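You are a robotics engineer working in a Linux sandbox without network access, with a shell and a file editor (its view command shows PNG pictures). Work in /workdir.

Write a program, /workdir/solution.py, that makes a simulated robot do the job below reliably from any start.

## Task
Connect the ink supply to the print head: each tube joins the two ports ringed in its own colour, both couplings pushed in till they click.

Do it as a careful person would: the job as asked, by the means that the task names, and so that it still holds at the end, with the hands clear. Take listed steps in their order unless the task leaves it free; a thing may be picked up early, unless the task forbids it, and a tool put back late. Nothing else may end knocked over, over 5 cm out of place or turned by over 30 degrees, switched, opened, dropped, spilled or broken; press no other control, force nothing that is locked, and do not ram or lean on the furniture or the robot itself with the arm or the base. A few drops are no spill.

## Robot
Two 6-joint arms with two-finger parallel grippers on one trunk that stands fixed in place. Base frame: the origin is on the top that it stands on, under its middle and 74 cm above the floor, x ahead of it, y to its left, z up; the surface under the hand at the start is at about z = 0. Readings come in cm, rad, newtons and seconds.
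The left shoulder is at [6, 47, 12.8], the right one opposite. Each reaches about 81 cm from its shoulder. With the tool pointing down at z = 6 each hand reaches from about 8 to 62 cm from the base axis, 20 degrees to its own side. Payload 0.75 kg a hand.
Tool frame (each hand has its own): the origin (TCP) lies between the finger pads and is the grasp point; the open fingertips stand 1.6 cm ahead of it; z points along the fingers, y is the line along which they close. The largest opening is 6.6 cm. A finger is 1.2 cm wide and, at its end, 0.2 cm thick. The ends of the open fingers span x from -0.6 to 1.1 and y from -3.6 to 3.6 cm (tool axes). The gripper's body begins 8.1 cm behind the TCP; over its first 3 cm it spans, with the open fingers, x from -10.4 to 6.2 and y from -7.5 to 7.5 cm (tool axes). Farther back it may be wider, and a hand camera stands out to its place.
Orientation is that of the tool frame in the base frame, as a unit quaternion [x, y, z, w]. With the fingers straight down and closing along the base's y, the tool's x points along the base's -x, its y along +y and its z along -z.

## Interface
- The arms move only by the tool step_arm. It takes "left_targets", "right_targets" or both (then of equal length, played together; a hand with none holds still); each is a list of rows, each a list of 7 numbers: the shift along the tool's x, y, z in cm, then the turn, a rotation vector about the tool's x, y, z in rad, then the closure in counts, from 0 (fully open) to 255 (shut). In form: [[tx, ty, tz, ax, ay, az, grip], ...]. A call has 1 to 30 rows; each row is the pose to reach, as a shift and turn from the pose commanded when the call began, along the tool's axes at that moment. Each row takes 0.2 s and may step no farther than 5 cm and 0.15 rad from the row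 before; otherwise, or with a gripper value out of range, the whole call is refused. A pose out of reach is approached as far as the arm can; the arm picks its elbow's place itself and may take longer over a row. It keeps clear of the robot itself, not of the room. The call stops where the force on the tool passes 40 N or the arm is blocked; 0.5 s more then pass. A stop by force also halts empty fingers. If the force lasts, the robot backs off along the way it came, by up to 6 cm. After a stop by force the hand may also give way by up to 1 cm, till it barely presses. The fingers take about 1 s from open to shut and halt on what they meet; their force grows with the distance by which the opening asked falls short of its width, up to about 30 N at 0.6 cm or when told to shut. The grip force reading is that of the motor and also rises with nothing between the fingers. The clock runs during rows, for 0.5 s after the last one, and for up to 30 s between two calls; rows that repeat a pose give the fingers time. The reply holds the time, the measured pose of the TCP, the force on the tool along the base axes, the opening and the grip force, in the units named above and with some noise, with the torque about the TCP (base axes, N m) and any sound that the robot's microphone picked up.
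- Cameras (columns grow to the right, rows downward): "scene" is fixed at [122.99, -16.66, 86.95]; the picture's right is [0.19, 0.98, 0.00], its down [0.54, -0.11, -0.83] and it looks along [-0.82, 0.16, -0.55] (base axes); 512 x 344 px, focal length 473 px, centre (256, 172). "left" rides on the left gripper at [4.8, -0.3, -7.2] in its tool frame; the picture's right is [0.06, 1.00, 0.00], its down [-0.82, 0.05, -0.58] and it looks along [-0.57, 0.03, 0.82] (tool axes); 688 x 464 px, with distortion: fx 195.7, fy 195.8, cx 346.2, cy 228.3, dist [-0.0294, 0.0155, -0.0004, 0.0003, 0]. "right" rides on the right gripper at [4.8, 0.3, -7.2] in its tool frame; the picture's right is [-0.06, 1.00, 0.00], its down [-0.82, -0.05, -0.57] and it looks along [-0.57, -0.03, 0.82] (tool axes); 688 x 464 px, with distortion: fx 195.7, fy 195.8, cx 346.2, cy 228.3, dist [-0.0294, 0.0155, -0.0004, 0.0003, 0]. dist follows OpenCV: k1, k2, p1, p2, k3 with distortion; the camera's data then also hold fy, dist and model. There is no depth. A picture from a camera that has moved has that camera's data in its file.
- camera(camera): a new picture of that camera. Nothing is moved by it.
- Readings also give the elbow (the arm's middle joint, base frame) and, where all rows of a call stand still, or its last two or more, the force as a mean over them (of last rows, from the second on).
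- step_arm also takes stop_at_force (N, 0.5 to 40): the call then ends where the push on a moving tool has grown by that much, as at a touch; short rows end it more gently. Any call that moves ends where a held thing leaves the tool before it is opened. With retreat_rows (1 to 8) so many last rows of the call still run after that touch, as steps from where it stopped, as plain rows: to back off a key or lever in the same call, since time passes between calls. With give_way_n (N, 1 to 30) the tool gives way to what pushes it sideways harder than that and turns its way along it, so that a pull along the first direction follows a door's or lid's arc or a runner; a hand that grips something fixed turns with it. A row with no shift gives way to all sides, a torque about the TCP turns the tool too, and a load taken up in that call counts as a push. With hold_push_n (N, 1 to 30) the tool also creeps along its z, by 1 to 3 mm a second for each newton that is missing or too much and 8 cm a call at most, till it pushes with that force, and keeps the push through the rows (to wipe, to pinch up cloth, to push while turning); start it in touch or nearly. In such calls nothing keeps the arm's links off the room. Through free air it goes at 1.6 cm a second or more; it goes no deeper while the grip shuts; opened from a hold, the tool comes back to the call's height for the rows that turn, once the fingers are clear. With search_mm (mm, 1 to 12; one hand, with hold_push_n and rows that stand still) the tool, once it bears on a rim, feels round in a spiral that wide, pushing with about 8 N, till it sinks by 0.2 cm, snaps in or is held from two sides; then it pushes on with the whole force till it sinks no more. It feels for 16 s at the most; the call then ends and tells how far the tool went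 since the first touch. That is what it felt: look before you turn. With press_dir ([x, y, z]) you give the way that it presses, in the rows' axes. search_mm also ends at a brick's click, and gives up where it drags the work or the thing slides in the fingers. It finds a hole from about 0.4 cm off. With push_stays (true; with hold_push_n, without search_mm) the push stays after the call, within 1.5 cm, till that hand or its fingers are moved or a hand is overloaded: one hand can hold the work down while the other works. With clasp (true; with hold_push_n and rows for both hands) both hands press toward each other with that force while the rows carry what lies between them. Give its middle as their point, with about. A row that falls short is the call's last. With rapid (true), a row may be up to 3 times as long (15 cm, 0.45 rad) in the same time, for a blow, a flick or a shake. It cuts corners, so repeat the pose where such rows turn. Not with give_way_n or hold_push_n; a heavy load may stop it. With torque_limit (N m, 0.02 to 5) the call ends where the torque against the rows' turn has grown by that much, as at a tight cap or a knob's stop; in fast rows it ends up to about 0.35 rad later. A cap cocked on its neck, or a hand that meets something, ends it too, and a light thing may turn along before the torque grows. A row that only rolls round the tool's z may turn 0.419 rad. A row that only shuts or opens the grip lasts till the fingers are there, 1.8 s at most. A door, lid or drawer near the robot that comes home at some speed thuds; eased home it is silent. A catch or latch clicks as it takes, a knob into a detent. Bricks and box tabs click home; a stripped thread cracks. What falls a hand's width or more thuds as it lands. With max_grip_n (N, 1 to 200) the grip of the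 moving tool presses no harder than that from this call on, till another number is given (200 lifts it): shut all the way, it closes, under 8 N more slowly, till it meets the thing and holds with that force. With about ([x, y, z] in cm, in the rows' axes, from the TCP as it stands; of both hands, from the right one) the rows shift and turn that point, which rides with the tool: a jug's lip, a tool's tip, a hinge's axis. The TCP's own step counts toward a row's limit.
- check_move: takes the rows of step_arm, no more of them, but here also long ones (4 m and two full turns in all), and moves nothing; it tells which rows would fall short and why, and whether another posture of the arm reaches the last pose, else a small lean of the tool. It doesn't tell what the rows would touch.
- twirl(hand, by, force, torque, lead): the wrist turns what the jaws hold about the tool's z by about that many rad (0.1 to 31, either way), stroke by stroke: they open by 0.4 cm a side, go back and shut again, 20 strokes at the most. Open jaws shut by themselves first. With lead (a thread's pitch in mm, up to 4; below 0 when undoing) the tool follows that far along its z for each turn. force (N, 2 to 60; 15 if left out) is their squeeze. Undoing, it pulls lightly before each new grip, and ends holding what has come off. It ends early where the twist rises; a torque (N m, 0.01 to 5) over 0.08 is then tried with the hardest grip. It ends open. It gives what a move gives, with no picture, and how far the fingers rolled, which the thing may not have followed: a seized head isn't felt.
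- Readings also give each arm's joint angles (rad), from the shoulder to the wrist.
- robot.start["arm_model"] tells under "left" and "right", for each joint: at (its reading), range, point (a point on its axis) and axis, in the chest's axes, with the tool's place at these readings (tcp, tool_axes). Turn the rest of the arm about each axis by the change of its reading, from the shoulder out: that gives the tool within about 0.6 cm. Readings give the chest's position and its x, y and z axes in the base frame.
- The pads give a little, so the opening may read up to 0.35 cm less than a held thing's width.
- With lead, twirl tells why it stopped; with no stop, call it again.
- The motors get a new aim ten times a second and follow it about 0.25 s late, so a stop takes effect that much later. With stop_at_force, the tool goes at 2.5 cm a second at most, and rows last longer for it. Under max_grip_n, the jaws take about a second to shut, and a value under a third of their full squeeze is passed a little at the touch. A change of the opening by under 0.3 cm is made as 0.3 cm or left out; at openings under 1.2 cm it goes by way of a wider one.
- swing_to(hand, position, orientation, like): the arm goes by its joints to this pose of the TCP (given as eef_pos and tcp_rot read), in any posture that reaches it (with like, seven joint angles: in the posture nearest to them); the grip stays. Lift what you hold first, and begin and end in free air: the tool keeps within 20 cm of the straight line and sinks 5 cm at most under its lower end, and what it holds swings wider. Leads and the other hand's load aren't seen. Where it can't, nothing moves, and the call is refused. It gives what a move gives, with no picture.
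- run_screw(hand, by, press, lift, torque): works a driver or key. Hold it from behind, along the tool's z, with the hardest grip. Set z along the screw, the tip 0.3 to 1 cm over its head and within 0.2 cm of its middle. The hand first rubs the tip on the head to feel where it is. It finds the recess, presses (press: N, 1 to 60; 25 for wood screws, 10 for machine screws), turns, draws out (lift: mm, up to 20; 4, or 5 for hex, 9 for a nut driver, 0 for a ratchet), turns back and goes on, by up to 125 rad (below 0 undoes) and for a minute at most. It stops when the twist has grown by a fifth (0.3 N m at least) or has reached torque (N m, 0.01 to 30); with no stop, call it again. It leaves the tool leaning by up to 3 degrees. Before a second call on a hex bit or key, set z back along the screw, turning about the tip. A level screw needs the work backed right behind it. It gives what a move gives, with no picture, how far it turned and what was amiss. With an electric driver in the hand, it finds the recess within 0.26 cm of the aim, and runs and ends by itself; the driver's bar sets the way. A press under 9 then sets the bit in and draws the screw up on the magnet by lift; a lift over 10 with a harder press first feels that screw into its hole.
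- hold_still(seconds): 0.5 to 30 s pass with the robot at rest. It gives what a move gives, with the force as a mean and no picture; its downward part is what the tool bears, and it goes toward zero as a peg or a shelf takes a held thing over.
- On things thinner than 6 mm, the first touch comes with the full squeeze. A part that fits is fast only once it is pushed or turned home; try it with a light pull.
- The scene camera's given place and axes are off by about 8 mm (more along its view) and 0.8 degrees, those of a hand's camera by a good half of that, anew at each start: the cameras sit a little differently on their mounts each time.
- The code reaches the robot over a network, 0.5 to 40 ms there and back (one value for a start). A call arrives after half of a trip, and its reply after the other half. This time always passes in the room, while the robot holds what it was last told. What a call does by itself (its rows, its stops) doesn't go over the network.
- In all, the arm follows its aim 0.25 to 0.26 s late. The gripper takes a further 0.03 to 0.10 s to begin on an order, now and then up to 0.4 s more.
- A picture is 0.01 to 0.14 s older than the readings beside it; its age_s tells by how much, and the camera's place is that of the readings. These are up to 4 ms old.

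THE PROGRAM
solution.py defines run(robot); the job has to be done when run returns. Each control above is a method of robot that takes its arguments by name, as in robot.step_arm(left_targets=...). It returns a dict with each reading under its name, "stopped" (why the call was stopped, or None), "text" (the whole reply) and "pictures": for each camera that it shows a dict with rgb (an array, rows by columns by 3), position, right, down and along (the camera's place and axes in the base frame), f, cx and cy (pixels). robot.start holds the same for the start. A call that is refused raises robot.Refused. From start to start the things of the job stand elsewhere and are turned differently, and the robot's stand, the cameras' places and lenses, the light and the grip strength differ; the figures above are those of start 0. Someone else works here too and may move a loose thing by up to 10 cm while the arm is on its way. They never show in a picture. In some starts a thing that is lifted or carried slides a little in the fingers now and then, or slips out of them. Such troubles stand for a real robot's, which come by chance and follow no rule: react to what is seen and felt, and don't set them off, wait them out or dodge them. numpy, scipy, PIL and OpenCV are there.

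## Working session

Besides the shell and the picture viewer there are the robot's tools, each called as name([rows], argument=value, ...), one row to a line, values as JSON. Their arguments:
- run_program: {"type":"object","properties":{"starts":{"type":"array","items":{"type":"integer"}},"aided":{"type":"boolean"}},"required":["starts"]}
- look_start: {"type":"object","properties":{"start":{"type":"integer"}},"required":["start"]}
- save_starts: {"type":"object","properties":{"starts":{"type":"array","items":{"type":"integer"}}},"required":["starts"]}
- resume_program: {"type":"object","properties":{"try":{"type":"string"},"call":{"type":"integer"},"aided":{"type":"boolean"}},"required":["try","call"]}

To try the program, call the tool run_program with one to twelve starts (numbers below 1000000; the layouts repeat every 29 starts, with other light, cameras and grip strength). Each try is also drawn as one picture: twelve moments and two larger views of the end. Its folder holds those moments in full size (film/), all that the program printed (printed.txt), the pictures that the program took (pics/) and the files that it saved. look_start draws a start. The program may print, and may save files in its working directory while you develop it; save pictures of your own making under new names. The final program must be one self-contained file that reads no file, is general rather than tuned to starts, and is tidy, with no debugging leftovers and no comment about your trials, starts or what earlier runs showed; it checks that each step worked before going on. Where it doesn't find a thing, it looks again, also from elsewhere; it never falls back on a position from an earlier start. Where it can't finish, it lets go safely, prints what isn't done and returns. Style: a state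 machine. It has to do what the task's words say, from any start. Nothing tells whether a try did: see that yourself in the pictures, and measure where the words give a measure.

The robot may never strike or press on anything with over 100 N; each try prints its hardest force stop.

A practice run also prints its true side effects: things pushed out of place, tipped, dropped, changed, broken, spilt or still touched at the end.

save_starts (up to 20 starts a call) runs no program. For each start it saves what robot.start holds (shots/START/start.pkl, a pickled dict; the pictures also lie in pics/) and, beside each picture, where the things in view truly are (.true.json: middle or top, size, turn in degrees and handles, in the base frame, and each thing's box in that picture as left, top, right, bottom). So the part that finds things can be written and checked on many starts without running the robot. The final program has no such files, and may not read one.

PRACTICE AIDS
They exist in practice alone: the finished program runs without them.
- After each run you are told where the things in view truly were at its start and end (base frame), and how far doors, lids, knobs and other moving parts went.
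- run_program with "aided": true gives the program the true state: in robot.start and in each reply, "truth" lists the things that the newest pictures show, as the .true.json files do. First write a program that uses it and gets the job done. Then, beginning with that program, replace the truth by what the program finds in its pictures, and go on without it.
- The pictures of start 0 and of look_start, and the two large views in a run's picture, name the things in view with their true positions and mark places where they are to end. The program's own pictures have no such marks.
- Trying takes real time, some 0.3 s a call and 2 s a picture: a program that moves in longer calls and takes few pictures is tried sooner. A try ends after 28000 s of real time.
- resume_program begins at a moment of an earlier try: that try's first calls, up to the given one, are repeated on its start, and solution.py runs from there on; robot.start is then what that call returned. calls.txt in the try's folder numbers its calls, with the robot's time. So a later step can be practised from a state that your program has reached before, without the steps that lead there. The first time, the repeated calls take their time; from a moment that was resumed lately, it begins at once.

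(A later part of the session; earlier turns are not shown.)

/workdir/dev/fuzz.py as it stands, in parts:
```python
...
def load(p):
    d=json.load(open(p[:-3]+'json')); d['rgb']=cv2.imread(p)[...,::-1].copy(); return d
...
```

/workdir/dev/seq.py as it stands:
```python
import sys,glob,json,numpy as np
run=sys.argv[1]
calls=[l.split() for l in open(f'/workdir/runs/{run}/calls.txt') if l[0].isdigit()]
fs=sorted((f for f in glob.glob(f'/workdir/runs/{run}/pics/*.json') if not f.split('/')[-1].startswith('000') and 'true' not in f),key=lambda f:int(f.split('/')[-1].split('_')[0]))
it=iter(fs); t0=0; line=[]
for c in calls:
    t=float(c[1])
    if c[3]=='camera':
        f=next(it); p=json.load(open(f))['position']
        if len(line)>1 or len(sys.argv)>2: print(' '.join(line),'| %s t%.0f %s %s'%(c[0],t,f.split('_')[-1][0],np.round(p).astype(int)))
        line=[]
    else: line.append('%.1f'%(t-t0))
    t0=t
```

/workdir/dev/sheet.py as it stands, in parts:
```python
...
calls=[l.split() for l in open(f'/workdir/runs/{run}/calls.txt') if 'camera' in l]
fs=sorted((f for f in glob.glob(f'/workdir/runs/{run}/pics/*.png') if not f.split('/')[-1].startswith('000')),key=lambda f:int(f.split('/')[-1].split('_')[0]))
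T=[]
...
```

run_program(starts=[7071,7072,7073,7074,7075,7076,7077,7078,7079,7080,7081,7082], aided=false)

```text
start 7071: the program ran to its end; ended at 821 s after 618 calls; force stops 0; side effects: none; picture: runs/064_start7071/film.png
truly, at the start (base frame, cm): yellow ink tube middle [41.5, 13.0, 0.3]; yellow coupling middle [43.1, -13.2, 0.7], turned -176.0 degrees; yellow coupling middle [39.9, 39.2, 0.7], turned 3.0 degrees; black ink tube middle [37.5, -7.9, 0.3]; black coupling middle [36.2, -34.2, 0.7], turned 179.0 degrees; black coupling middle [38.9, 18.3, 0.7], turned -3.0 degrees; green ink tube middle [36.4, 0.8, 0.3]; green coupling middle [38.1, -25.3, 0.8], turned 105.0 degrees; green coupling middle [36.0, 27.1, 0.7], turned -1.0 degrees; pink ink tube middle [30.4, -1.9, 0.3]; pink coupling middle [30.3, -28.2, 0.7], turned 0.0 degrees; pink coupling middle [30.4, 24.4, 0.7], turned 180.0 degrees; white ink tube middle [27.2, 0.2, 0.3]; white coupling middle [27.2, -26.1, 0.7], turned -167.0 degrees; white coupling middle [27.1, 26.4, 0.7], turned 0.0 degrees; blue ink tube middle [19.7, -8.4, 0.3]
truly, at the end (base frame, cm): yellow ink tube middle [26.5, 5.1, 2.6]; yellow coupling middle [17.2, -14.3, 4.0], turned 86.0 degrees; yellow coupling middle [17.2, 24.5, 4.0], turned 35.0 degrees; black ink tube middle [27.0, -8.7, 2.5]; black coupling middle [17.2, -27.7, 3.9], turned -100.0 degrees; black coupling middle [17.2, 9.3, 4.0], turned 81.0 degrees; green ink tube middle [27.3, 6.9, 2.3]; green coupling middle [17.2, -5.3, 4.0], turned 93.0 degrees; green coupling middle [17.2, 20.7, 4.0], turned 90.0 degrees; pink ink tube middle [29.7, -6.5, 1.6]; pink coupling middle [17.2, -18.8, 4.0], turned 93.0 degrees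; pink coupling middle [17.2, 5.5, 4.0], turned -74.0 degrees; white ink tube middle [27.6, -1.5, 1.8]; white coupling middle [17.2, -9.8, 4.0], turned -93.0 degrees; white coupling middle [17.2, 13.1, 4.0], turned 91.0 degrees; blue ink tube middle [25.9, -3.1, 2.0]

start 7072: the program ran to its end; ended at 864 s after 648 calls; force stops 0; side effects: none; picture: runs/064_start7072/film.png
truly, at the start (base frame, cm): yellow ink tube middle [41.3, 11.4, 0.5]; yellow coupling middle [41.0, -14.8, 0.7], turned -179.0 degrees; yellow coupling middle [41.8, 37.7, 0.7], turned 2.0 degrees; black ink tube middle [43.6, -2.2, 0.6]; black coupling middle [46.1, -28.3, 0.7], turned -172.0 degrees; black coupling middle [40.4, 23.8, 0.7], turned 17.0 degrees; green ink tube middle [35.1, 7.1, 0.3]; green coupling middle [34.8, -19.2, 0.7], turned 180.0 degrees; green coupling middle [35.4, 33.4, 0.7], turned -180.0 degrees; pink ink tube middle [24.8, -12.0, 0.3]; pink coupling middle [26.7, -38.1, 0.7], turned 178.0 degrees; pink coupling middle [21.6, 14.0, 0.7], turned -179.0 degrees; white ink tube middle [25.1, 10.1, 0.3]; white coupling middle [28.2, -16.0, 0.7], turned 5.0 degrees; white coupling middle [21.9, 36.1, 0.7], turned 6.0 degrees; blue ink tube middle [25.3, -4.9, 0.5]
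truly, at the end (base frame, cm): yellow ink tube middle [26.4, 4.9, 2.5]; yellow coupling middle [17.2, -14.3, 4.0], turned 91.0 degrees; yellow coupling middle [17.2, 24.5, 4.0], turned 84.0 degrees; black ink tube middle [27.0, -9.2, 3.1]; black coupling middle [17.2, -27.8, 4.0], turned -94.0 degrees; black coupling middle [17.2, 9.3, 4.0], turned 94.0 degrees; green ink tube middle [29.5, 7.8, 1.6]; green coupling middle [17.2, -5.3, 4.0], turned 90.0 degrees; green coupling middle [17.2, 20.7, 4.0], turned 85.0 degrees; pink ink tube middle [27.4, -5.0, 1.9]; pink coupling middle [17.2, -18.8, 4.0], turned 90.0 degrees; pink coupling middle [17.2, 5.5, 4.0], turned 92.0 degrees; white ink tube middle [27.2, 0.8, 1.7]; white coupling middle [17.2, -9.8, 4.0], turned -90.0 degrees; white coupling middle [17.2, 13.1, 4.0], turned 91.0 degrees; blue ink tube middle [26.0, -2.8, 1.9]

start 7073: the program ran to its end; ended at 684 s after 533 calls; force stops 0; side effects: none; picture: runs/064_start7073/film.png
truly, at the start (base frame, cm): yellow ink tube middle [40.9, 7.3, 0.3]; yellow coupling middle [41.9, -18.9, 0.7], turned -178.0 degrees; yellow coupling middle [40.0, 33.6, 0.7], turned 2.0 degrees; black ink tube middle [35.6, -6.0, 0.3]; black coupling middle [34.3, -32.2, 0.7], turned 177.0 degrees; black coupling middle [37.0, 20.3, 0.7], turned -3.0 degrees; green ink tube middle [37.6, 0.1, 0.3]; green coupling middle [36.2, -26.1, 0.7], turned 177.0 degrees; green coupling middle [39.0, 26.4, 0.7], turned 178.0 degrees; pink ink tube middle [30.6, -4.2, 0.4]; pink coupling middle [28.8, -30.4, 0.7], turned 175.0 degrees; pink coupling middle [29.2, 21.8, 0.8], turned 26.0 degrees; white ink tube middle [31.8, 15.6, 0.3]; white coupling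 middle [26.7, -10.2, 0.7], turned 171.0 degrees; white coupling middle [36.5, 41.4, 0.7], turned -10.0 degrees; blue ink tube middle [22.9, 0.6, 0.3]
truly, at the end (base frame, cm): yellow ink tube middle [26.5, 5.0, 2.8]; yellow coupling middle [17.2, -14.3, 4.0], turned 165.0 degrees; yellow coupling middle [17.2, 24.5, 4.0], turned 92.0 degrees; black ink tube middle [27.1, -9.3, 2.4]; black coupling middle [17.2, -27.8, 4.0], turned -103.0 degrees; black coupling middle [17.2, 9.3, 4.0], turned 95.0 degrees; green ink tube middle [29.6, 7.8, 1.8]; green coupling middle [17.2, -5.3, 4.0], turned 126.0 degrees; green coupling middle [17.2, 20.7, 4.0], turned -89.0 degrees; pink ink tube middle [29.7, -6.4, 1.7]; pink coupling middle [17.2, -18.8, 4.0], turned -110.0 degrees; pink coupling middle [17.2, 5.5, 4.0], turned 89.0 degrees; white ink tube middle [29.8, 1.5, 1.6]; white coupling middle [17.2, -9.8, 4.0], turned -98.0 degrees; white coupling middle [17.2, 13.1, 4.0], turned -89.0 degrees; blue ink tube middle [25.4, -3.2, 1.6]

start 7074: the program ran to its end; ended at 701 s after 528 calls; force stops 0; side effects: none; picture: runs/064_start7074/film.png
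truly, at the start (base frame, cm): yellow ink tube middle [44.5, 3.8, 0.3]; yellow coupling middle [44.5, -22.5, 0.7], turned -180.0 degrees; yellow coupling middle [44.6, 30.0, 0.7], turned 0.0 degrees; black ink tube middle [32.6, -14.3, 0.3]; black coupling middle [28.9, -40.2, 0.7], turned -10.0 degrees; black coupling middle [40.7, 10.1, 0.7], turned 133.0 degrees; green ink tube middle [38.0, 3.7, 0.3]; green coupling middle [35.3, -22.0, 0.7], turned 161.0 degrees; green coupling middle [39.4, 29.7, 0.7], turned 168.0 degrees; pink ink tube middle [30.3, -2.5, 0.3]; pink coupling middle [29.1, -28.8, 0.7], turned -3.0 degrees; pink coupling middle [31.4, 23.7, 0.7], turned 178.0 degrees; white ink tube middle [26.0, 11.1, 0.3]; white coupling middle [18.6, -14.1, 0.7], turned -17.0 degrees; white coupling middle [32.4, 36.6, 0.7], turned -16.0 degrees; blue ink tube middle [21.8, 5.3, 0.4]
truly, at the end (base frame, cm): yellow ink tube middle [26.6, 4.9, 2.8]; yellow coupling middle [17.2, -14.3, 4.0], turned -105.0 degrees; yellow coupling middle [17.2, 24.5, 4.0], turned 90.0 degrees; black ink tube middle [27.1, -9.3, 2.4]; black coupling middle [17.2, -27.8, 4.0], turned -91.0 degrees; black coupling middle [17.2, 9.3, 4.0], turned -125.0 degrees; green ink tube middle [29.6, 7.8, 1.8]; green coupling middle [17.2, -5.3, 4.0], turned 95.0 degrees; green coupling middle [17.2, 20.7, 4.0], turned -76.0 degrees; pink ink tube middle [29.7, -6.7, 1.7]; pink coupling middle [17.2, -18.8, 4.0], turned 92.0 degrees; pink coupling middle [17.2, 5.5, 4.0], turned -80.0 degrees; white ink tube middle [29.8, 1.6, 1.6]; white coupling middle [17.2, -9.8, 4.0], turned -93.0 degrees; white coupling middle [17.2, 13.1, 4.0], turned 88.0 degrees; blue ink tube middle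 [25.4, -3.1, 1.7]

start 7075: the program ran to its end; ended at 709 s after 543 calls; force stops 0; side effects: none; picture: runs/064_start7075/film.png
truly, at the start (base frame, cm): yellow ink tube middle [43.3, 9.0, 0.3]; yellow coupling middle [42.6, -17.3, 0.7], turned 179.0 degrees; yellow coupling middle [44.0, 35.3, 0.7], turned -2.0 degrees; black ink tube middle [40.4, -5.1, 0.3]; black coupling middle [40.9, -31.4, 0.7], turned -179.0 degrees; black coupling middle [40.2, 21.2, 0.7], turned 1.0 degrees; green ink tube middle [33.7, 14.6, 0.3]; green coupling middle [37.0, -11.4, 0.7], turned -168.0 degrees; green coupling middle [32.9, 40.8, 0.7], turned 1.0 degrees; pink ink tube middle [32.2, -7.6, 0.4]; pink coupling middle [32.2, -33.6, 0.7], turned 2.0 degrees; pink coupling middle [38.1, 17.4, 0.7], turned 148.0 degrees; white ink tube middle [28.0, 13.6, 0.3]; white coupling middle [28.5, -12.6, 0.7], turned -118.0 degrees; white coupling middle [27.3, 39.9, 0.7], turned 0.0 degrees; blue ink tube middle [25.7, 6.0, 0.4]
truly, at the end (base frame, cm): yellow ink tube middle [26.6, 4.9, 3.0]; yellow coupling middle [17.2, -14.2, 4.0], turned 83.0 degrees; yellow coupling middle [17.2, 24.5, 4.0], turned 90.0 degrees; black ink tube middle [27.2, -9.1, 2.6]; black coupling middle [17.2, -27.7, 4.0], turned 86.0 degrees; black coupling middle [17.2, 9.3, 4.0], turned 82.0 degrees; green ink tube middle [29.6, 7.6, 1.8]; green coupling middle [17.2, -5.3, 4.0], turned 91.0 degrees; green coupling middle [17.2, 20.7, 4.0], turned 81.0 degrees; pink ink tube middle [29.7, -6.3, 1.7]; pink coupling middle [17.2, -18.8, 4.0], turned -89.0 degrees; pink coupling middle [17.2, 5.5, 4.0], turned -91.0 degrees; white ink tube middle [29.7, 1.6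, 1.6]; white coupling middle [17.2, -9.8, 4.0], turned 92.0 degrees; white coupling middle [17.2, 13.1, 4.0], turned -48.0 degrees; blue ink tube middle [25.7, -3.3, 1.9]

start 7076: the program ran to its end; ended at 717 s after 553 calls; force stops 0; side effects: none; picture: runs/064_start7076/film.png
truly, at the start (base frame, cm): yellow ink tube middle [38.9, 15.7, 0.3]; yellow coupling middle [41.6, -10.4, 0.7], turned -171.0 degrees; yellow coupling middle [36.0, 41.8, 0.7], turned 5.0 degrees; black ink tube middle [38.6, -7.7, 0.3]; black coupling middle [38.2, -33.9, 0.7], turned -1.0 degrees; black coupling middle [41.0, 18.3, 0.8], turned 143.0 degrees; green ink tube middle [32.7, 10.5, 0.3]; green coupling middle [36.0, -15.5, 0.7], turned -173.0 degrees; green coupling middle [29.2, 36.6, 0.7], turned -172.0 degrees; pink ink tube middle [25.6, -4.9, 0.4]; pink coupling middle [33.1, -29.3, 0.7], turned -177.0 degrees; pink coupling middle [20.4, 19.2, 0.7], turned -19.0 degrees; white ink tube middle [29.4, 9.7, 0.4]; white coupling middle [24.2, -14.8, 0.8], turned 108.0 degrees; white coupling middle [25.0, 35.1, 0.7], turned 16.0 degrees; blue ink tube middle [23.6, -7.0, 0.3]
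truly, at the end (base frame, cm): yellow ink tube middle [26.5, 4.9, 2.9]; yellow coupling middle [17.2, -14.2, 4.0], turned -130.0 degrees; yellow coupling middle [17.2, 24.5, 4.0], turned 89.0 degrees; black ink tube middle [27.2, -8.9, 2.6]; black coupling middle [17.2, -27.8, 4.0], turned 89.0 degrees; black coupling middle [17.2, 9.3, 4.0], turned 92.0 degrees; green ink tube middle [29.6, 7.8, 1.6]; green coupling middle [17.2, -5.2, 4.0], turned 92.0 degrees; green coupling middle [17.3, 20.7, 3.9], turned 30.0 degrees; pink ink tube middle [27.3, -4.7, 1.7]; pink coupling middle [17.2, -18.8, 4.0], turned -91.0 degrees; pink coupling middle [17.2, 5.5, 4.0], turned 94.0 degrees; white ink tube middle [29.5, -0.7, 1.6]; white coupling middle [17.2, -9.8, 4.0], turned -93.0 degrees; white coupling middle [17.2, 13.1, 4.0], turned 82.0 degrees; blue ink tube middle [25.9, -3.1, 1.8]

start 7077: the program ran to its end; ended at 716 s after 539 calls; force stops 0; side effects: none; picture: runs/064_start7077/film.png
truly, at the start (base frame, cm): yellow ink tube middle [42.8, 3.1, 0.3]; yellow coupling middle [43.6, -23.2, 0.7], turned -178.0 degrees; yellow coupling middle [42.1, 29.4, 0.7], turned 2.0 degrees; black ink tube middle [39.9, -4.7, 0.3]; black coupling middle [40.4, -31.0, 0.7], turned -179.0 degrees; black coupling middle [39.5, 21.6, 0.7], turned 1.0 degrees; green ink tube middle [32.8, 10.1, 0.3]; green coupling middle [33.1, -16.1, 0.7], turned -179.0 degrees; green coupling middle [32.5, 36.4, 0.7], turned -178.0 degrees; pink ink tube middle [25.6, -5.5, 0.4]; pink coupling middle [31.5, -30.3, 0.7], turned -3.0 degrees; pink coupling middle [17.1, 19.1, 0.7], turned -171.0 degrees; white ink tube middle [28.8, 3.2, 0.5]; white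 coupling middle [24.1, -20.7, 0.7], turned 140.0 degrees; white coupling middle [19.1, 25.7, 0.7], turned 45.0 degrees; blue ink tube middle [22.8, 6.4, 0.3]
truly, at the end (base frame, cm): yellow ink tube middle [26.6, 5.1, 2.7]; yellow coupling middle [17.2, -14.3, 4.0], turned 92.0 degrees; yellow coupling middle [17.3, 24.5, 3.9], turned 75.0 degrees; black ink tube middle [27.1, -9.3, 2.5]; black coupling middle [17.2, -27.8, 4.0], turned -164.0 degrees; black coupling middle [17.2, 9.3, 4.0], turned 97.0 degrees; green ink tube middle [29.5, 7.0, 1.6]; green coupling middle [17.2, -5.3, 3.9], turned 107.0 degrees; green coupling middle [17.2, 20.7, 4.0], turned -77.0 degrees; pink ink tube middle [27.3, -4.5, 1.7]; pink coupling middle [17.2, -18.8, 4.0], turned 93.0 degrees; pink coupling middle [17.2, 5.5, 4.0], turned 91.0 degrees; white ink tube middle [29.7, -0.5, 1.6]; white coupling middle [17.2, -9.8, 4.0], turned 92.0 degrees; white coupling middle [17.2, 13.1, 4.0], turned 89.0 degrees; blue ink tube middle [25.8, -3.0, 1.8]

start 7078: the program ran to its end; ended at 872 s after 655 calls; force stops 0; side effects: none; picture: runs/064_start7078/film.png
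truly, at the start (base frame, cm): yellow ink tube middle [37.3, 11.7, 0.3]; yellow coupling middle [46.9, -12.6, 0.7], turned 26.0 degrees; yellow coupling middle [32.4, 37.0, 0.7], turned 178.0 degrees; black ink tube middle [39.7, 5.8, 0.4]; black coupling middle [37.6, -20.2, 0.7], turned 180.0 degrees; black coupling middle [39.3, 31.8, 0.7], turned 13.0 degrees; green ink tube middle [37.6, 2.1, 0.3]; green coupling middle [41.2, -22.7, 0.7], turned 167.0 degrees; green coupling middle [33.7, 26.9, 0.7], turned 47.0 degrees; pink ink tube middle [25.2, -7.9, 0.4]; pink coupling middle [30.2, -33.6, 0.7], turned 8.0 degrees; pink coupling middle [17.5, 17.1, 0.7], turned -158.0 degrees; white ink tube middle [25.4, 9.9, 0.4]; white coupling middle [23.9, -16.1, 0.7], turned 152.0 degrees; white coupling middle [24.0, 36.2, 0.7], turned 3.0 degrees; blue ink tube middle [21.4, 0.5, 0.3]
truly, at the end (base frame, cm): yellow ink tube middle [26.8, 5.1, 2.7]; yellow coupling middle [17.2, -14.2, 4.0], turned 90.0 degrees; yellow coupling middle [17.2, 24.5, 4.0], turned 92.0 degrees; black ink tube middle [27.2, -9.2, 2.3]; black coupling middle [17.2, -27.7, 4.0], turned 91.0 degrees; black coupling middle [17.2, 9.3, 4.0], turned 91.0 degrees; green ink tube middle [28.2, 6.2, 2.1]; green coupling middle [17.2, -5.3, 4.0], turned 91.0 degrees; green coupling middle [17.2, 20.7, 4.0], turned 77.0 degrees; pink ink tube middle [29.6, -6.5, 1.5]; pink coupling middle [17.2, -18.8, 4.0], turned 94.0 degrees; pink coupling middle [17.2, 5.5, 4.0], turned -86.0 degrees; white ink tube middle [29.8, 1.6, 1.5]; white coupling middle [17.2, -9.8, 4.0], turned 95.0 degrees; white coupling middle [17.2, 13.1, 4.0], turned 88.0 degrees; blue ink tube middle [25.5, -3.1,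 1.6]

start 7079: the program ran to its end; ended at 726 s after 565 calls; force stops 0; side effects: none; picture: runs/064_start7079/film.png
truly, at the start (base frame, cm): yellow ink tube middle [39.4, 12.1, 0.3]; yellow coupling middle [41.2, -14.1, 0.7], turned -176.0 degrees; yellow coupling middle [37.7, 38.3, 0.7], turned 4.0 degrees; black ink tube middle [39.7, -9.6, 0.3]; black coupling middle [41.4, -35.8, 0.7], turned -176.0 degrees; black coupling middle [38.2, 16.6, 0.7], turned 3.0 degrees; green ink tube middle [33.0, 11.7, 0.3]; green coupling middle [35.1, -13.9, 0.7], turned 170.0 degrees; green coupling middle [32.0, 37.3, 0.7], turned 165.0 degrees; pink ink tube middle [31.7, 0.7, 0.4]; pink coupling middle [33.0, -25.3, 0.7], turned 11.0 degrees; pink coupling middle [33.2, 26.8, 0.7], turned 179.0 degrees; white ink tube middle [25.8, 8.5, 0.3]; white coupling middle [29.3, -17.6, 0.7], turned 1.0 degrees; white coupling middle [22.2, 34.5, 0.7], turned 7.0 degrees; blue ink tube middle [23.1, -5.3, 0.3]
truly, at the end (base frame, cm): yellow ink tube middle [26.5, 5.0, 2.7]; yellow coupling middle [17.2, -14.3, 4.0], turned -91.0 degrees; yellow coupling middle [17.2, 24.5, 4.0], turned 86.0 degrees; black ink tube middle [27.2, -9.0, 2.6]; black coupling middle [17.2, -27.8, 4.1], turned 76.0 degrees; black coupling middle [17.2, 9.3, 4.0], turned -46.0 degrees; green ink tube middle [29.6, 7.7, 1.8]; green coupling middle [17.2, -5.3, 4.0], turned 99.0 degrees; green coupling middle [17.2, 20.7, 4.0], turned 69.0 degrees; pink ink tube middle [29.7, -6.7, 1.7]; pink coupling middle [17.2, -18.8, 4.0], turned -91.0 degrees; pink coupling middle [17.2, 5.5, 4.0], turned 87.0 degrees; white ink tube middle [29.8, 2.0, 1.6]; white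 coupling middle [17.2, -9.8, 4.0], turned -97.0 degrees; white coupling middle [17.2, 13.1, 4.0], turned 87.0 degrees; blue ink tube middle [25.4, -3.1, 1.7]

start 7080: the program ran to its end; ended at 673 s after 506 calls; force stops 0; side effects: none; picture: runs/064_start7080/film.png
truly, at the start (base frame, cm): yellow ink tube middle [41.7, 6.3, 0.3]; yellow coupling middle [42.9, -20.0, 0.7], turned -177.0 degrees; yellow coupling middle [40.6, 32.5, 0.7], turned 2.0 degrees; black ink tube middle [34.5, -13.6, 0.3]; black coupling middle [31.4, -39.2, 0.7], turned -176.0 degrees; black coupling middle [38.7, 12.1, 0.7], turned 3.0 degrees; green ink tube middle [34.0, 6.7, 0.5]; green coupling middle [37.5, -19.0, 0.7], turned -163.0 degrees; green coupling middle [34.4, 32.9, 0.7], turned 3.0 degrees; pink ink tube middle [31.2, -2.5, 0.4]; pink coupling middle [34.9, -28.2, 0.7], turned -170.0 degrees; pink coupling middle [30.5, 23.7, 0.7], turned 3.0 degrees; white ink tube middle [26.4, 12.1, 0.3]; white coupling middle [27.3, -14.1, 0.7], turned -9.0 degrees; white coupling middle [25.4, 38.4, 0.7], turned 2.0 degrees; blue ink tube middle [24.5, -6.5, 0.3]
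truly, at the end (base frame, cm): yellow ink tube middle [26.6, 5.1, 2.8]; yellow coupling middle [17.2, -14.3, 4.0], turned 90.0 degrees; yellow coupling middle [17.2, 24.5, 4.0], turned 90.0 degrees; black ink tube middle [27.2, -9.2, 2.6]; black coupling middle [17.2, -27.7, 4.0], turned 82.0 degrees; black coupling middle [17.2, 9.3, 4.0], turned 90.0 degrees; green ink tube middle [29.5, 6.9, 1.9]; green coupling middle [17.2, -5.3, 4.0], turned 94.0 degrees; green coupling middle [17.2, 20.7, 4.0], turned -87.0 degrees; pink ink tube middle [29.7, -6.4, 1.7]; pink coupling middle [17.2, -18.8, 4.0], turned 88.0 degrees; pink coupling middle [17.2, 5.5, 4.0], turned 88.0 degrees; white ink tube middle [29.8, 1.6, 1.7]; white coupling middle [17.2, -9.8, 4.0], turned -90.0 degrees; white coupling middle [17.2, 13.1, 4.0], turned -90.0 degrees; blue ink tube middle [25.5, -3.2, 1.7]

start 7081: the program ran to its end; ended at 674 s after 512 calls; force stops 0; side effects: none; picture: runs/064_start7081/film.png
truly, at the start (base frame, cm): yellow ink tube middle [40.2, 4.8, 0.3]; yellow coupling middle [42.0, -21.4, 0.7], turned -175.0 degrees; yellow coupling middle [38.6, 31.0, 0.7], turned 2.0 degrees; black ink tube middle [37.5, -4.5, 0.4]; black coupling middle [34.5, -30.6, 0.7], turned -5.0 degrees; black coupling middle [40.4, 21.6, 0.7], turned 128.0 degrees; green ink tube middle [33.2, 5.0, 0.3]; green coupling middle [33.9, -21.2, 0.7], turned -177.0 degrees; green coupling middle [36.1, 30.9, 0.7], turned 165.0 degrees; pink ink tube middle [37.6, -2.5, 0.4]; pink coupling middle [41.8, -28.4, 0.7], turned 5.0 degrees; pink coupling middle [35.3, 23.5, 0.7], turned 176.0 degrees; white ink tube middle [30.1, 16.8, 0.3]; white coupling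 middle [31.9, -9.2, 0.7], turned 14.0 degrees; white coupling middle [31.8, 42.9, 0.7], turned -5.0 degrees; blue ink tube middle [26.5, 7.8, 0.3]
truly, at the end (base frame, cm): yellow ink tube middle [26.6, 5.0, 2.9]; yellow coupling middle [17.2, -14.3, 4.0], turned 98.0 degrees; yellow coupling middle [17.2, 24.5, 4.0], turned 90.0 degrees; black ink tube middle [27.1, -9.2, 2.4]; black coupling middle [17.2, -27.7, 4.0], turned -89.0 degrees; black coupling middle [17.2, 9.3, 4.0], turned -90.0 degrees; green ink tube middle [29.6, 7.3, 1.8]; green coupling middle [17.2, -5.3, 4.0], turned 91.0 degrees; green coupling middle [17.2, 20.7, 4.0], turned 40.0 degrees; pink ink tube middle [29.7, -6.2, 1.8]; pink coupling middle [17.2, -18.8, 4.0], turned -91.0 degrees; pink coupling middle [17.2, 5.5, 4.0], turned -90.0 degrees; white ink tube middle [29.9, 1.5, 1.6]; white coupling middle [17.2, -9.8, 4.0], turned -171.0 degrees; white coupling middle [17.2, 13.1, 4.0], turned 89.0 degrees; blue ink tube middle [25.4, -3.2, 1.7]

start 7082: the program ran to its end; ended at 900 s after 669 calls; force stops 0; side effects: none; picture: runs/064_start7082/film.png
truly, at the start (base frame, cm): yellow ink tube middle [33.0, 12.0, 0.4]; yellow coupling middle [29.3, -13.9, 0.8], turned 151.0 degrees; yellow coupling middle [33.7, 38.2, 0.7], turned 4.0 degrees; black ink tube middle [38.1, 3.7, 0.3]; black coupling middle [38.4, -22.5, 0.7], turned -179.0 degrees; black coupling middle [37.9, 30.0, 0.7], turned 0.0 degrees; green ink tube middle [21.4, 13.3, 0.3]; green coupling middle [21.2, -12.9, 0.7], turned 180.0 degrees; green coupling middle [21.7, 39.6, 0.7], turned 180.0 degrees; pink ink tube middle [29.4, -4.6, 0.4]; pink coupling middle [33.1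, -30.2, 0.7], turned 179.0 degrees; pink coupling middle [29.3, 20.7, 0.7], turned -14.0 degrees; white ink tube middle [27.9, 4.8, 0.3]; white coupling middle [25.8, -21.3, 0.7], turned -16.0 degrees; white coupling middle [29.0, 31.1, 0.7], turned 176.0 degrees; blue ink tube middle [25.3, -4.2, 0.4]
truly, at the end (base frame, cm): yellow ink tube middle [26.6, 5.7, 2.7]; yellow coupling middle [17.2, -14.2, 4.0], turned 91.0 degrees; yellow coupling middle [17.2, 24.5, 4.0], turned 74.0 degrees; black ink tube middle [27.2, -9.2, 2.5]; black coupling middle [17.2, -27.7, 4.0], turned 89.0 degrees; black coupling middle [17.2, 9.3, 4.0], turned 91.0 degrees; green ink tube middle [28.9, 5.9, 1.8]; green coupling middle [17.2, -5.3, 4.0], turned -94.0 degrees; green coupling middle [17.3, 20.7, 4.0], turned 91.0 degrees; pink ink tube middle [29.7, -6.4, 1.7]; pink coupling middle [17.2, -18.8, 4.0], turned 93.0 degrees; pink coupling middle [17.2, 5.5, 4.0], turned -85.0 degrees; white ink tube middle [29.8, 1.5, 1.6]; white coupling middle [17.2, -9.8, 4.0], turned 91.0 degrees; white coupling middle [17.2, 13.1, 4.0], turned -87.0 degrees; blue ink tube middle [25.5, -3.2, 1.7]
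```

```bash
cd /workdir; cmp solution.py final_064.py && echo same; for d in runs/064_*; do echo "$d: $(wc -c < $d/printed.txt) bytes printed"; done; cat dev/ends.py; echo ----; cat dev/odd.sh; echo ---; cat dev/pp.py | head -40; echo ---; cat dev/pq.py | head -40
```

```text
same
runs/064_start7071: 0 bytes printed
runs/064_start7072: 0 bytes printed
runs/064_start7073: 0 bytes printed
runs/064_start7074: 0 bytes printed
runs/064_start7075: 0 bytes printed
runs/064_start7076: 0 bytes printed
runs/064_start7077: 0 bytes printed
runs/064_start7078: 0 bytes printed
runs/064_start7079: 0 bytes printed
runs/064_start7080: 0 bytes printed
runs/064_start7081: 0 bytes printed
runs/064_start7082: 0 bytes printed
import cv2,numpy as np,glob,sys,os
runs=sorted(glob.glob('runs/%s_start*'%sys.argv[1]))[int(sys.argv[2]):int(sys.argv[3])]
rows=[]
for r in runs:
    t=[]
    for side in ('left','right'):
        f=sorted(glob.glob(r+'/pics/*_%s.png'%side),key=lambda p:int(os.path.basename(p).split('_')[0]))[-2:]
        for p in f:
            im=cv2.imread(p)[50:230,150:540].copy()
            cv2.putText(im,r[-4:]+' '+os.path.basename(p)[:-4],(3,172),0,0.45,(0,0,255),1)
            t.append(im)
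    rows.append(np.hstack(t))
cv2.imwrite(sys.argv[4],np.vstack(rows))
----
#!/bin/bash
# only the lines that are not a clean pick-and-click or a clean shift
python3 /workdir/dev/notes.py $1 $2 $3 | sed 's/ pull[0-9.]*//; s/>pick/P/' | grep -vE '^\[[0-9 ]+\] [LR]-[a-z]+( -?[0-9]+,-?[0-9]+,h[0-9]+)?( P( c0\.0[0-9])? took\([-0-9.,]*\) sight( z[0-9.]+ t[0-9]+)? \| 1[234]:[0-9.]+\* OK|( P c[0-9.]+)? >shift( c[0-9.]+)?( \[[-0-9 ]+\] (True)?)? to [-0-9,h/.]+ took\([-0-9.]*,1\.2[0-9]\))?$'
---
import sys; sys.path.insert(0,'/workdir/dev')
from off import *
# pp.py run cols scale n1 n2 ...  : pictures at or just before these calls
run=sys.argv[1]; cols=int(sys.argv[2]); sc=float(sys.argv[3]); d,P=load(run); T=[]
for n in sys.argv[4:]:
    l=[l for l in P if l['n']<=int(n)][-1]; im=pic(l)['rgb'][:380,60:628]
    im=np.ascontiguousarray(cv2.resize(im,None,fx=sc,fy=sc,interpolation=cv2.INTER_AREA))
    cv2.putText(im,'%d t%.0f %s'%(l['n'],l['read']['time'],np.round(l['read'][l['side']+'_eef_pos'])),(3,14),0,0.45,(255,0,0),1); T.append(im)
while len(T)%cols: T.append(T[0]*0)
Image.fromarray(np.vstack([np.hstack(T[i:i+cols]) for i in range(0,len(T),cols)])).save('/workdir/v/m.png')
---
import sys; sys.path.insert(0,'/workdir/dev')
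from off import *
# pq.py cols scale run:call ...  : centre part of hand pictures from several runs
cols=int(sys.argv[1]); sc=float(sys.argv[2]); T=[]
for a in sys.argv[3:]:
    run,n=a.split(':'); d,P=load(run)
    l=[l for l in P if l['n']<=int(n)][-1]; im=pic(l)['rgb'][120:,230:460]
    im=np.ascontiguousarray(cv2.resize(im,None,fx=sc,fy=sc,interpolation=cv2.INTER_AREA))
    cv2.putText(im,'%s:%d'%(run[9:],l['n']),(3,14),0,0.45,(255,0,0),1); T.append(im)
while len(T)%cols: T.append(T[0]*0)
Image.fromarray(np.vstack([np.hstack(T[i:i+cols]) for i in range(0,len(T),cols)])).save('/workdir/v/m.png')
```

```bash
cd /workdir; python3 dev/ends.py 064 0 6 v/e1.png; python3 dev/ends.py 064 6 12 v/e2.png
cat > dev/pat.py <<'E'
import sys,glob,json,re
# pat.py run : per try, one letter a hand picture: S survey, h hover, G held at the table, P before a port, c check
for r in sorted(glob.glob('/workdir/runs/%s_start*'%sys.argv[1])):
    calls=[l.split() for l in open(r+'/calls.txt') if 'camera' in l]
    fs=sorted((f for f in glob.glob(r+'/pics/*.png') if not f.split('/')[-1].startswith('000')),key=lambda f:int(f.split('/')[-1].split('_')[0]))
    s='';T=[]
    for c,f in zip(calls,fs):
        p=json.load(open(f[:-3]+'json'))['position']
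        k='S' if p[2]>24 else 'c' if p[2]>19.3 else 'G' if p[2]<11.8 else 'P' if p[0]<23.2 and p[2]<15.3 else 'h'
        s+=k;T.append(float(c[1]))
    i=s.index('SS',18)
    odd=[(m.group(),T[m.start()]) for m in re.finditer('G[^P]|PP+',s) if m.start()>i]
    print(r[-4:],'G',s[i:].count('G'),'P',s[i:].count('P'),odd,s[i:])
E
python3 dev/pat.py 064
```

```text
7071 G 12 P 13 [] SSSSSSSSShSSSShSSSSSShSSSShhSShGPSShGPSShPSShGPSShSShGPSShGPSShGPSShhhSShhhSShGPSShGPSShGPSSSShhSShGPSShGPSShhSShhSShGPcccc
7072 G 12 P 12 [] SSSSShSSSSSShSSSShSSSSSShSSSShSSSShSSSShSSSShhSShGPSShhhSShGPSShGPSShhhSShGPSShGPSShGPSShGPSShGPSShhSShGPSShSShhhSShGPSShGPSShGPcccc
7073 G 12 P 12 [] SSSSSSShSSSShSSSSSShGPSShhhSShGPSShGPSShGPSShGPSShhSShGPSShGPSShhSShGPSShhSShGPSShGPSShhSShGPSShGPcccc
7074 G 12 P 14 [('PP', 546.0)] SSSSSSShSSSSSSPSSSSSShGPSShhSShGPSShGPSShGPSShGPSShhSShGPSShGPSShGPSShGPSShGPPSShhSShGPSShGPcccc
7075 G 12 P 13 [] SSSSSSShSSSSSShSSSShSSSSSShGPSShhSShPSShGPSShGPSShhSShGPSShGPSShGPSShGPSShhSShGPSShGPSShGPSShGPSShGPcccc
7076 G 12 P 14 [] SSSSShSSSShSSSSSSPSSSSSSSShSSSSPSSSShGPSShGPSShGPSShhhSShGPSShGPSShGPSShhSShGPSShGPSShGPSShGPSShGPSShGPcccc
7077 G 12 P 14 [] SSSSShSSSSPSSSShSSSShSSSShSSSSPSSSShGPSShGPSShGPSShGPSShGPSShGPSShGPSShGPSShGPSShhSShGPSShGPSShGPcccc
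7078 G 12 P 14 [('PP', 287.9), ('PP', 747.2)] SSSSShSSSSSShSSSShSSSSSShhSSSShSSSShGPSShGPPSShGPSShGPSShGPSShhSShGPSShhSShGPSShGPSShhSShhSShGPSSSShhhhSShGPPSShGPSShGPcccc
7079 G 12 P 12 [] SSSSSSShSSSShSSSShSSSShSSSSSShSSSShGPSShGPSShGPSShGPSShGPSShhhSShhhSShGPSShGPSShGPSShhSShGPSSSShGPSShGPSShGPccccc
7080 G 12 P 12 [] SSSSSSShSSSSSShSSSShSSSSSShSSSShGPSShGPSShGPSShGPSShGPSShGPSShGPSShSShGPSShGPSShGPSShGPSShGPcccc
7081 G 12 P 12 [] SSSSShSSSSSSSShGPSShGPSShGPSShGPSShhSShGPSShhSShhSShGPSShGPSShhSShhSShGPSShGPSShGPSShGPSShGPcccc
7082 G 13 P 13 [] SSSSShSSSShSSSShSSSShSSSSSShSShhSShGPSShhSShGPSShhSShGPSShGPSShGPSShGPSShhSShGPSShGPSShGPSShGPSShhSShGPSShGPSShhSShGPcccc
```

View /workdir/v/e1.png

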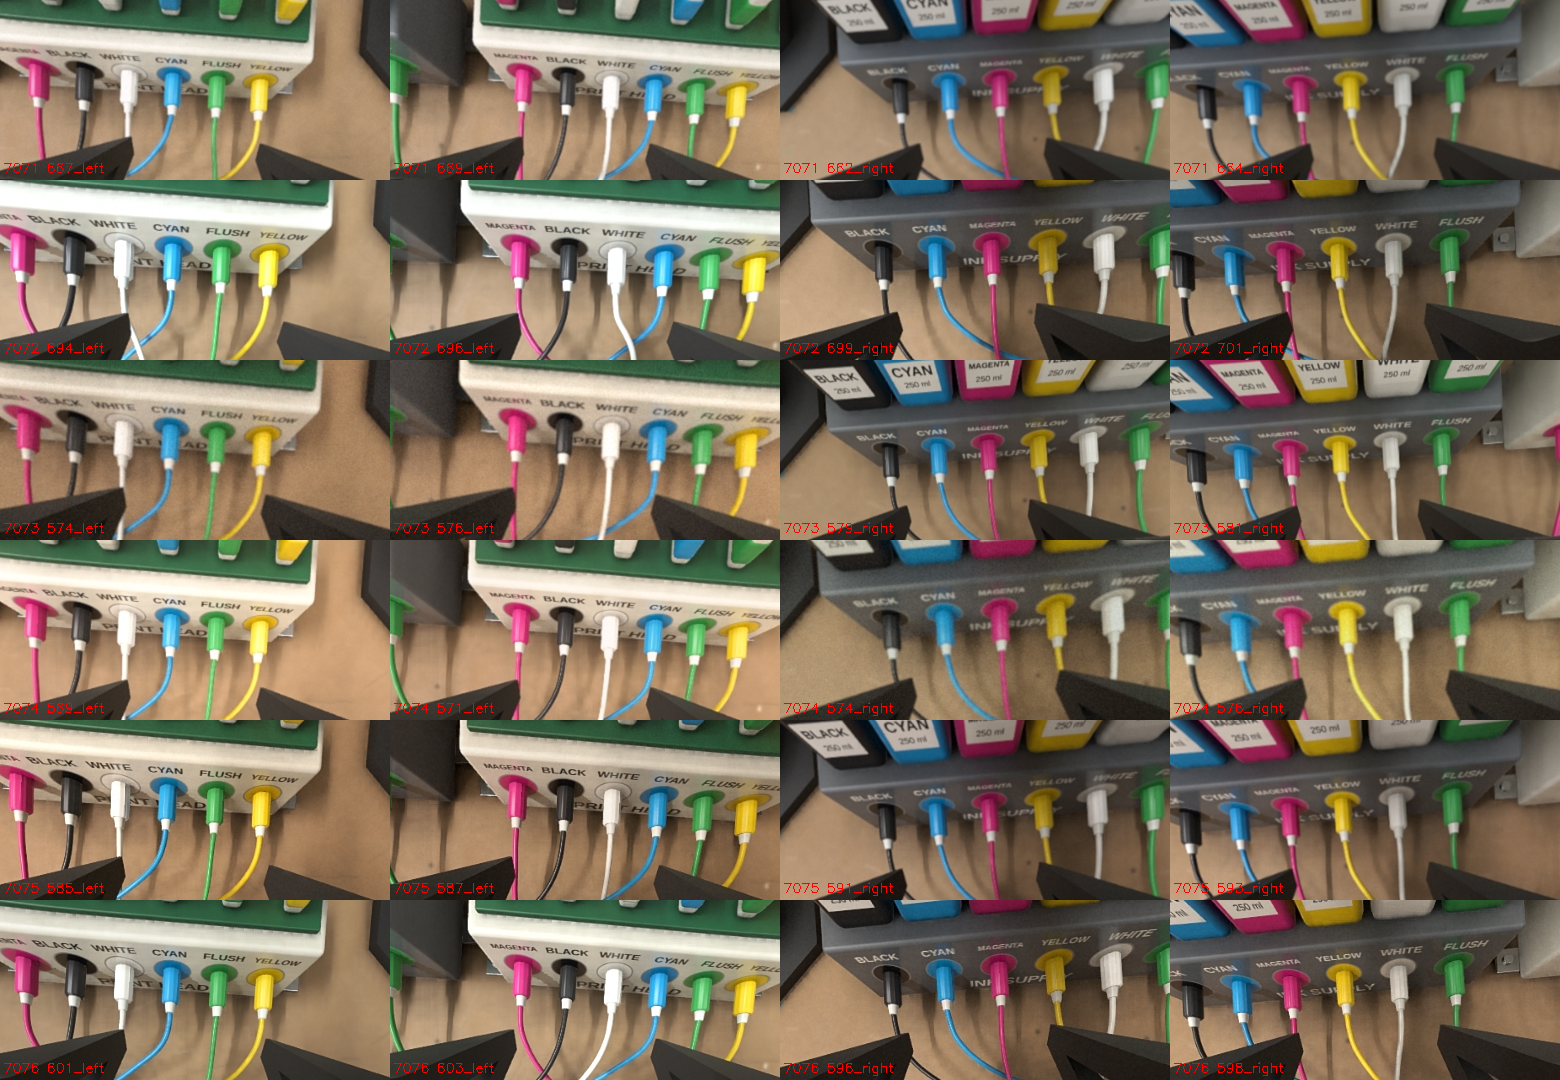

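View /workdir/v/e2.png

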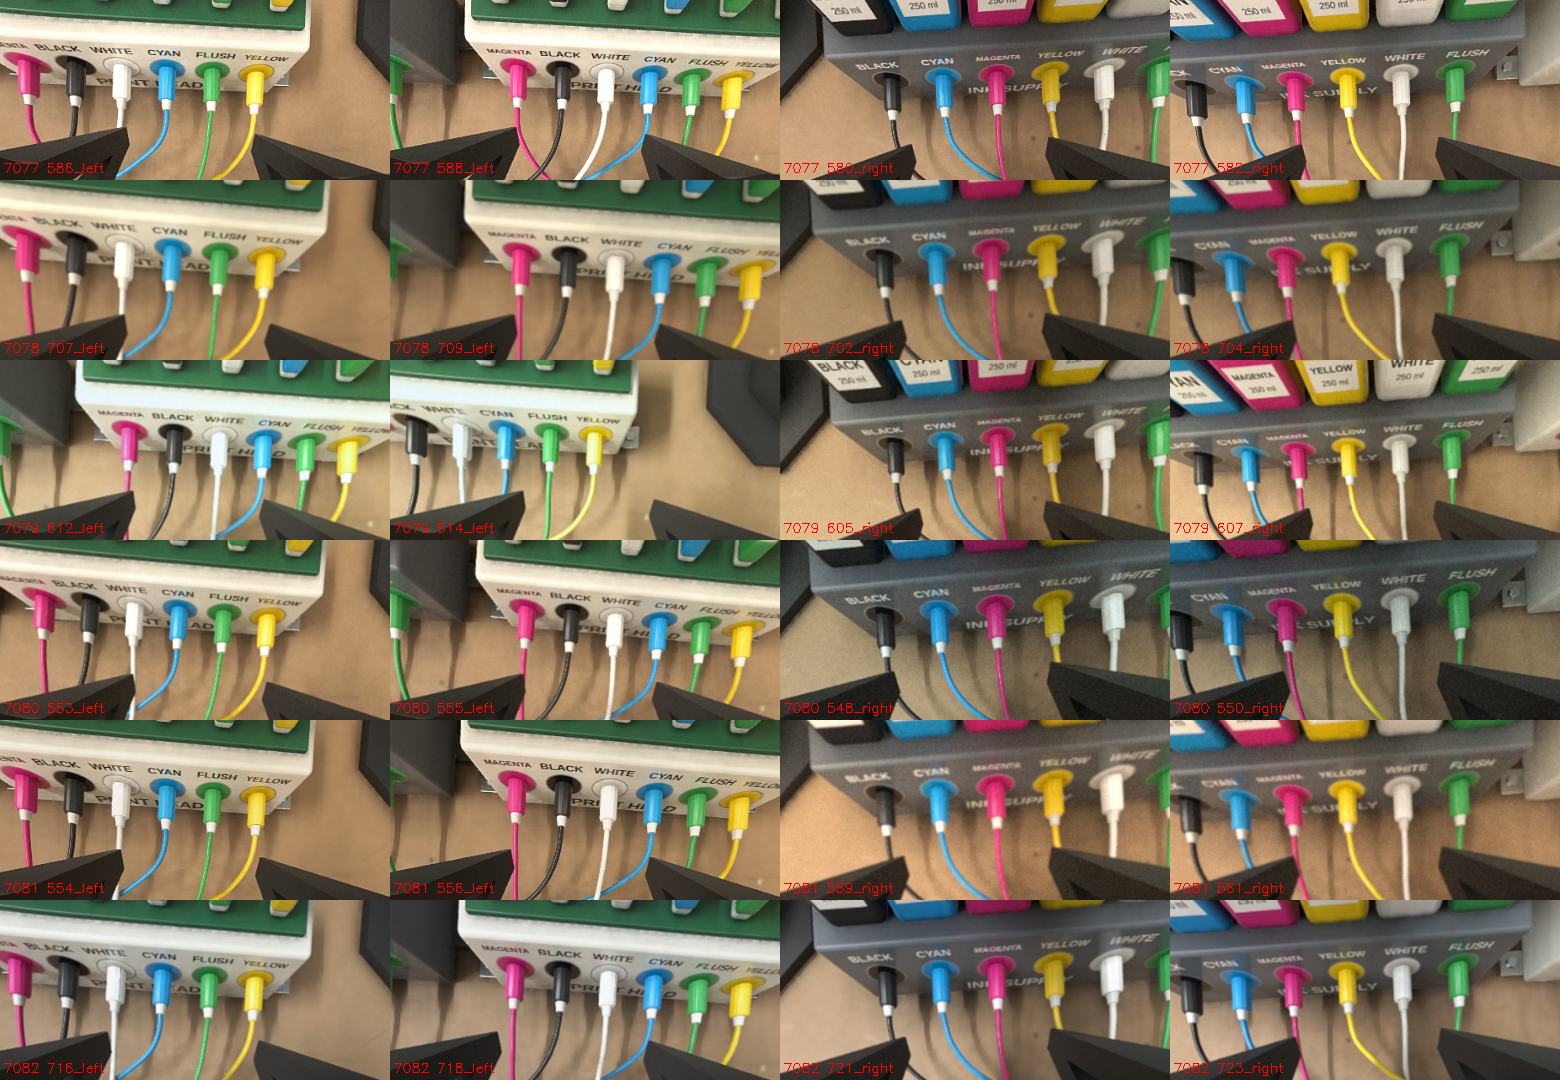

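```bash
cd /workdir; cat > dev/ps.py <<'E'
import sys,glob,json,cv2,numpy as np
# ps.py run : the pictures taken before a port
r='/workdir/runs/'+sys.argv[1]
calls=[l.split() for l in open(r+'/calls.txt') if 'camera' in l]
fs=sorted((f for f in glob.glob(r+'/pics/*.png') if not f.split('/')[-1].startswith('000')),key=lambda f:int(f.split('/')[-1].split('_')[0]))
T=[];prev=99
for c,f in zip(calls,fs):
    p=json.load(open(f[:-3]+'json'))['position']
    if prev<11.8 and float(c[1])>150:
        im=cv2.imread(f)[40:340,200:500].copy()
        cv2.putText(im,'%s t%.0f %s'%(c[0],float(c[1]),f[-9:-4]),(3,14),0,0.5,(0,0,255),1);T.append(im)
    prev=p[2]
while len(T)%5:T.append(T[0]*0)
cv2.imwrite('/workdir/v/m.png',np.vstack([np.hstack(T[i:i+5]) for i in range(0,len(T),5)]))
E
python3 dev/ps.py 064_start7082; python3 dev/seq.py 064_start7082 | tail -52
```

```text
1.5 1.1 1.4 0.7 1.6 1.7 1.2 0.9 1.1 4.2 | 98 t134 r [ 34 -23  28]
2.0 1.1 1.4 0.7 1.5 2.4 1.1 1.0 1.2 4.6 | 117 t161 r [ 34 -23  28]
2.4 2.0 | 122 t167 l [34 24 28]
1.6 1.1 1.6 0.7 1.5 1.8 1.1 1.2 1.1 4.4 | 137 t189 l [34 25 28]
1.6 1.2 1.3 0.8 1.5 2.0 1.1 1.0 1.1 4.8 | 168 t230 l [34 24 28]
1.4 2.1 1.2 0.7 | 177 t242 l [31 30 10]
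1.4 4.6 1.1 | 181 t249 l [21 17 13]
1.2 1.1 1.1 1.2 1.1 1.2 1.1 1.0 0.9 1.3 2.4 1.9 | 194 t265 r [ 34 -23  27]
1.5 1.1 1.4 0.7 1.4 1.9 1.2 0.9 1.2 3.7 | 211 t289 r [ 34 -24  28]
1.4 2.2 1.2 0.7 | 220 t300 r [ 24 -24  10]
1.4 3.8 1.1 | 224 t307 r [ 21 -23  14]
1.2 1.1 1.2 1.1 2.4 1.1 1.2 1.1 1.2 1.1 1.6 0.9 1.0 1.3 1.9 | 240 t326 r [ 34 -23  28]
1.5 1.1 1.4 0.7 1.4 1.7 1.2 0.9 1.1 4.6 | 257 t351 r [ 34 -23  28]
1.4 2.2 1.2 0.7 | 266 t363 r [ 30 -29  10]
1.5 4.4 1.1 | 270 t370 r [21 -5 14]
1.1 1.2 1.1 1.1 1.2 2.3 1.2 1.1 1.2 1.1 1.0 0.9 1.3 3.0 1.9 | 286 t391 l [34 24 28]
1.4 2.0 1.1 0.8 | 295 t402 l [28 30 10]
1.5 4.1 1.2 | 299 t409 l [21 21 14]
1.2 1.1 1.2 1.2 2.3 1.2 1.1 1.2 1.2 0.9 1.0 1.3 1.8 | 313 t426 l [34 24 28]
1.4 1.8 1.1 0.8 | 322 t437 l [27 22 10]
1.7 3.9 1.1 | 326 t444 l [20 13 14]
1.2 1.1 1.1 1.2 1.1 1.2 1.1 1.2 0.9 0.9 1.4 2.5 2.0 | 340 t461 r [ 34 -23  28]
1.4 2.4 1.2 0.7 | 349 t472 r [ 27 -27  10]
1.4 3.8 1.1 | 353 t479 r [21 -9 14]
1.2 1.2 1.1 1.1 1.2 1.2 1.1 1.1 1.0 0.9 1.4 2.7 2.0 | 367 t496 l [34 24 28]
1.5 1.9 1.1 1.3 0.8 1.3 1.6 1.1 1.0 1.1 4.2 | 385 t521 l [34 24 28]
1.4 2.0 1.1 0.8 | 394 t533 l [27 26 10]
1.5 4.0 1.1 | 398 t539 l [21  6 13]
1.1 1.2 1.1 1.1 1.2 1.1 1.2 1.1 1.2 0.9 1.0 1.3 3.0 1.9 | 413 t558 r [ 34 -23  28]
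1.5 2.3 1.2 0.7 | 422 t570 r [ 33 -29  10]
1.5 4.2 1.2 | 426 t576 r [ 21 -18  14]
1.2 1.1 1.2 1.1 1.1 1.2 1.1 1.2 0.9 0.9 1.4 2.4 1.9 | 440 t593 l [34 24 28]
1.4 2.2 1.1 0.8 | 449 t604 l [34 25 10]
1.7 3.8 1.1 | 453 t611 l [21 25 14]
1.2 1.1 1.2 1.1 1.2 1.1 1.2 0.9 0.9 1.4 2.1 2.0 | 466 t626 r [ 34 -23  28]
1.4 2.1 1.2 0.7 | 475 t638 r [ 37 -17  10]
1.6 3.8 1.2 | 479 t645 r [ 21 -14  14]
1.2 1.1 1.2 1.1 1.2 2.3 1.2 1.1 1.2 1.1 0.9 1.0 1.3 1.8 | 494 t663 r [ 34 -23  28]
1.4 1.2 1.1 0.7 1.0 1.2 2.6 | 506 t678 r [ 38 -26  15]
1.6 1.1 1.3 0.8 1.3 1.6 1.1 1.0 1.1 4.1 | 517 t693 r [ 34 -23  28]
1.4 2.4 1.1 0.8 | 526 t704 r [ 36 -25  10]
1.5 3.8 1.1 | 530 t711 r [ 21 -27  14]
1.2 1.1 1.2 1.1 1.2 2.3 1.2 1.1 1.2 1.1 0.9 1.0 1.3 2.0 1.9 | 546 t731 l [34 24 28]
1.4 2.2 1.1 0.8 | 555 t743 l [38 13 10]
1.7 4.0 1.1 | 559 t750 l [21 10 14]
1.1 1.2 1.1 1.1 1.2 2.3 1.2 2.4 1.1 1.2 1.1 1.1 1.4 1.1 1.2 1.1 1.2 2.3 1.2 2.3 1.2 1.1 1.2 1.1 1.1 1.2 2.3 1.2 2.3 1.2 1.1 1.2 1.1 1.2 1.2 1.1 2.4 1.2 2.3 1.2 1.1 3.6 1.2 1.1 1.0 1.1 3.6 | 607 t818 l [34 25 28]
1.4 1.1 1.1 0.8 0.9 1.2 2.5 | 619 t833 l [32 20 16]
1.5 1.1 1.5 0.8 1.3 1.8 1.1 1.0 1.1 4.4 | 630 t849 l [34 25 28]
1.5 2.3 1.1 0.8 | 639 t861 l [37 13 10]
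1.7 4.1 1.1 | 643 t868 l [21  9 14]
1.2 1.1 1.1 1.2 1.1 2.4 1.1 2.4 1.1 1.2 1.1 1.3 1.1 0.9 1.0 1.3 1.4 | 661 t890 l [24 19 21]
2.6 2.1 | 666 t896 r [ 25 -20  21]
```

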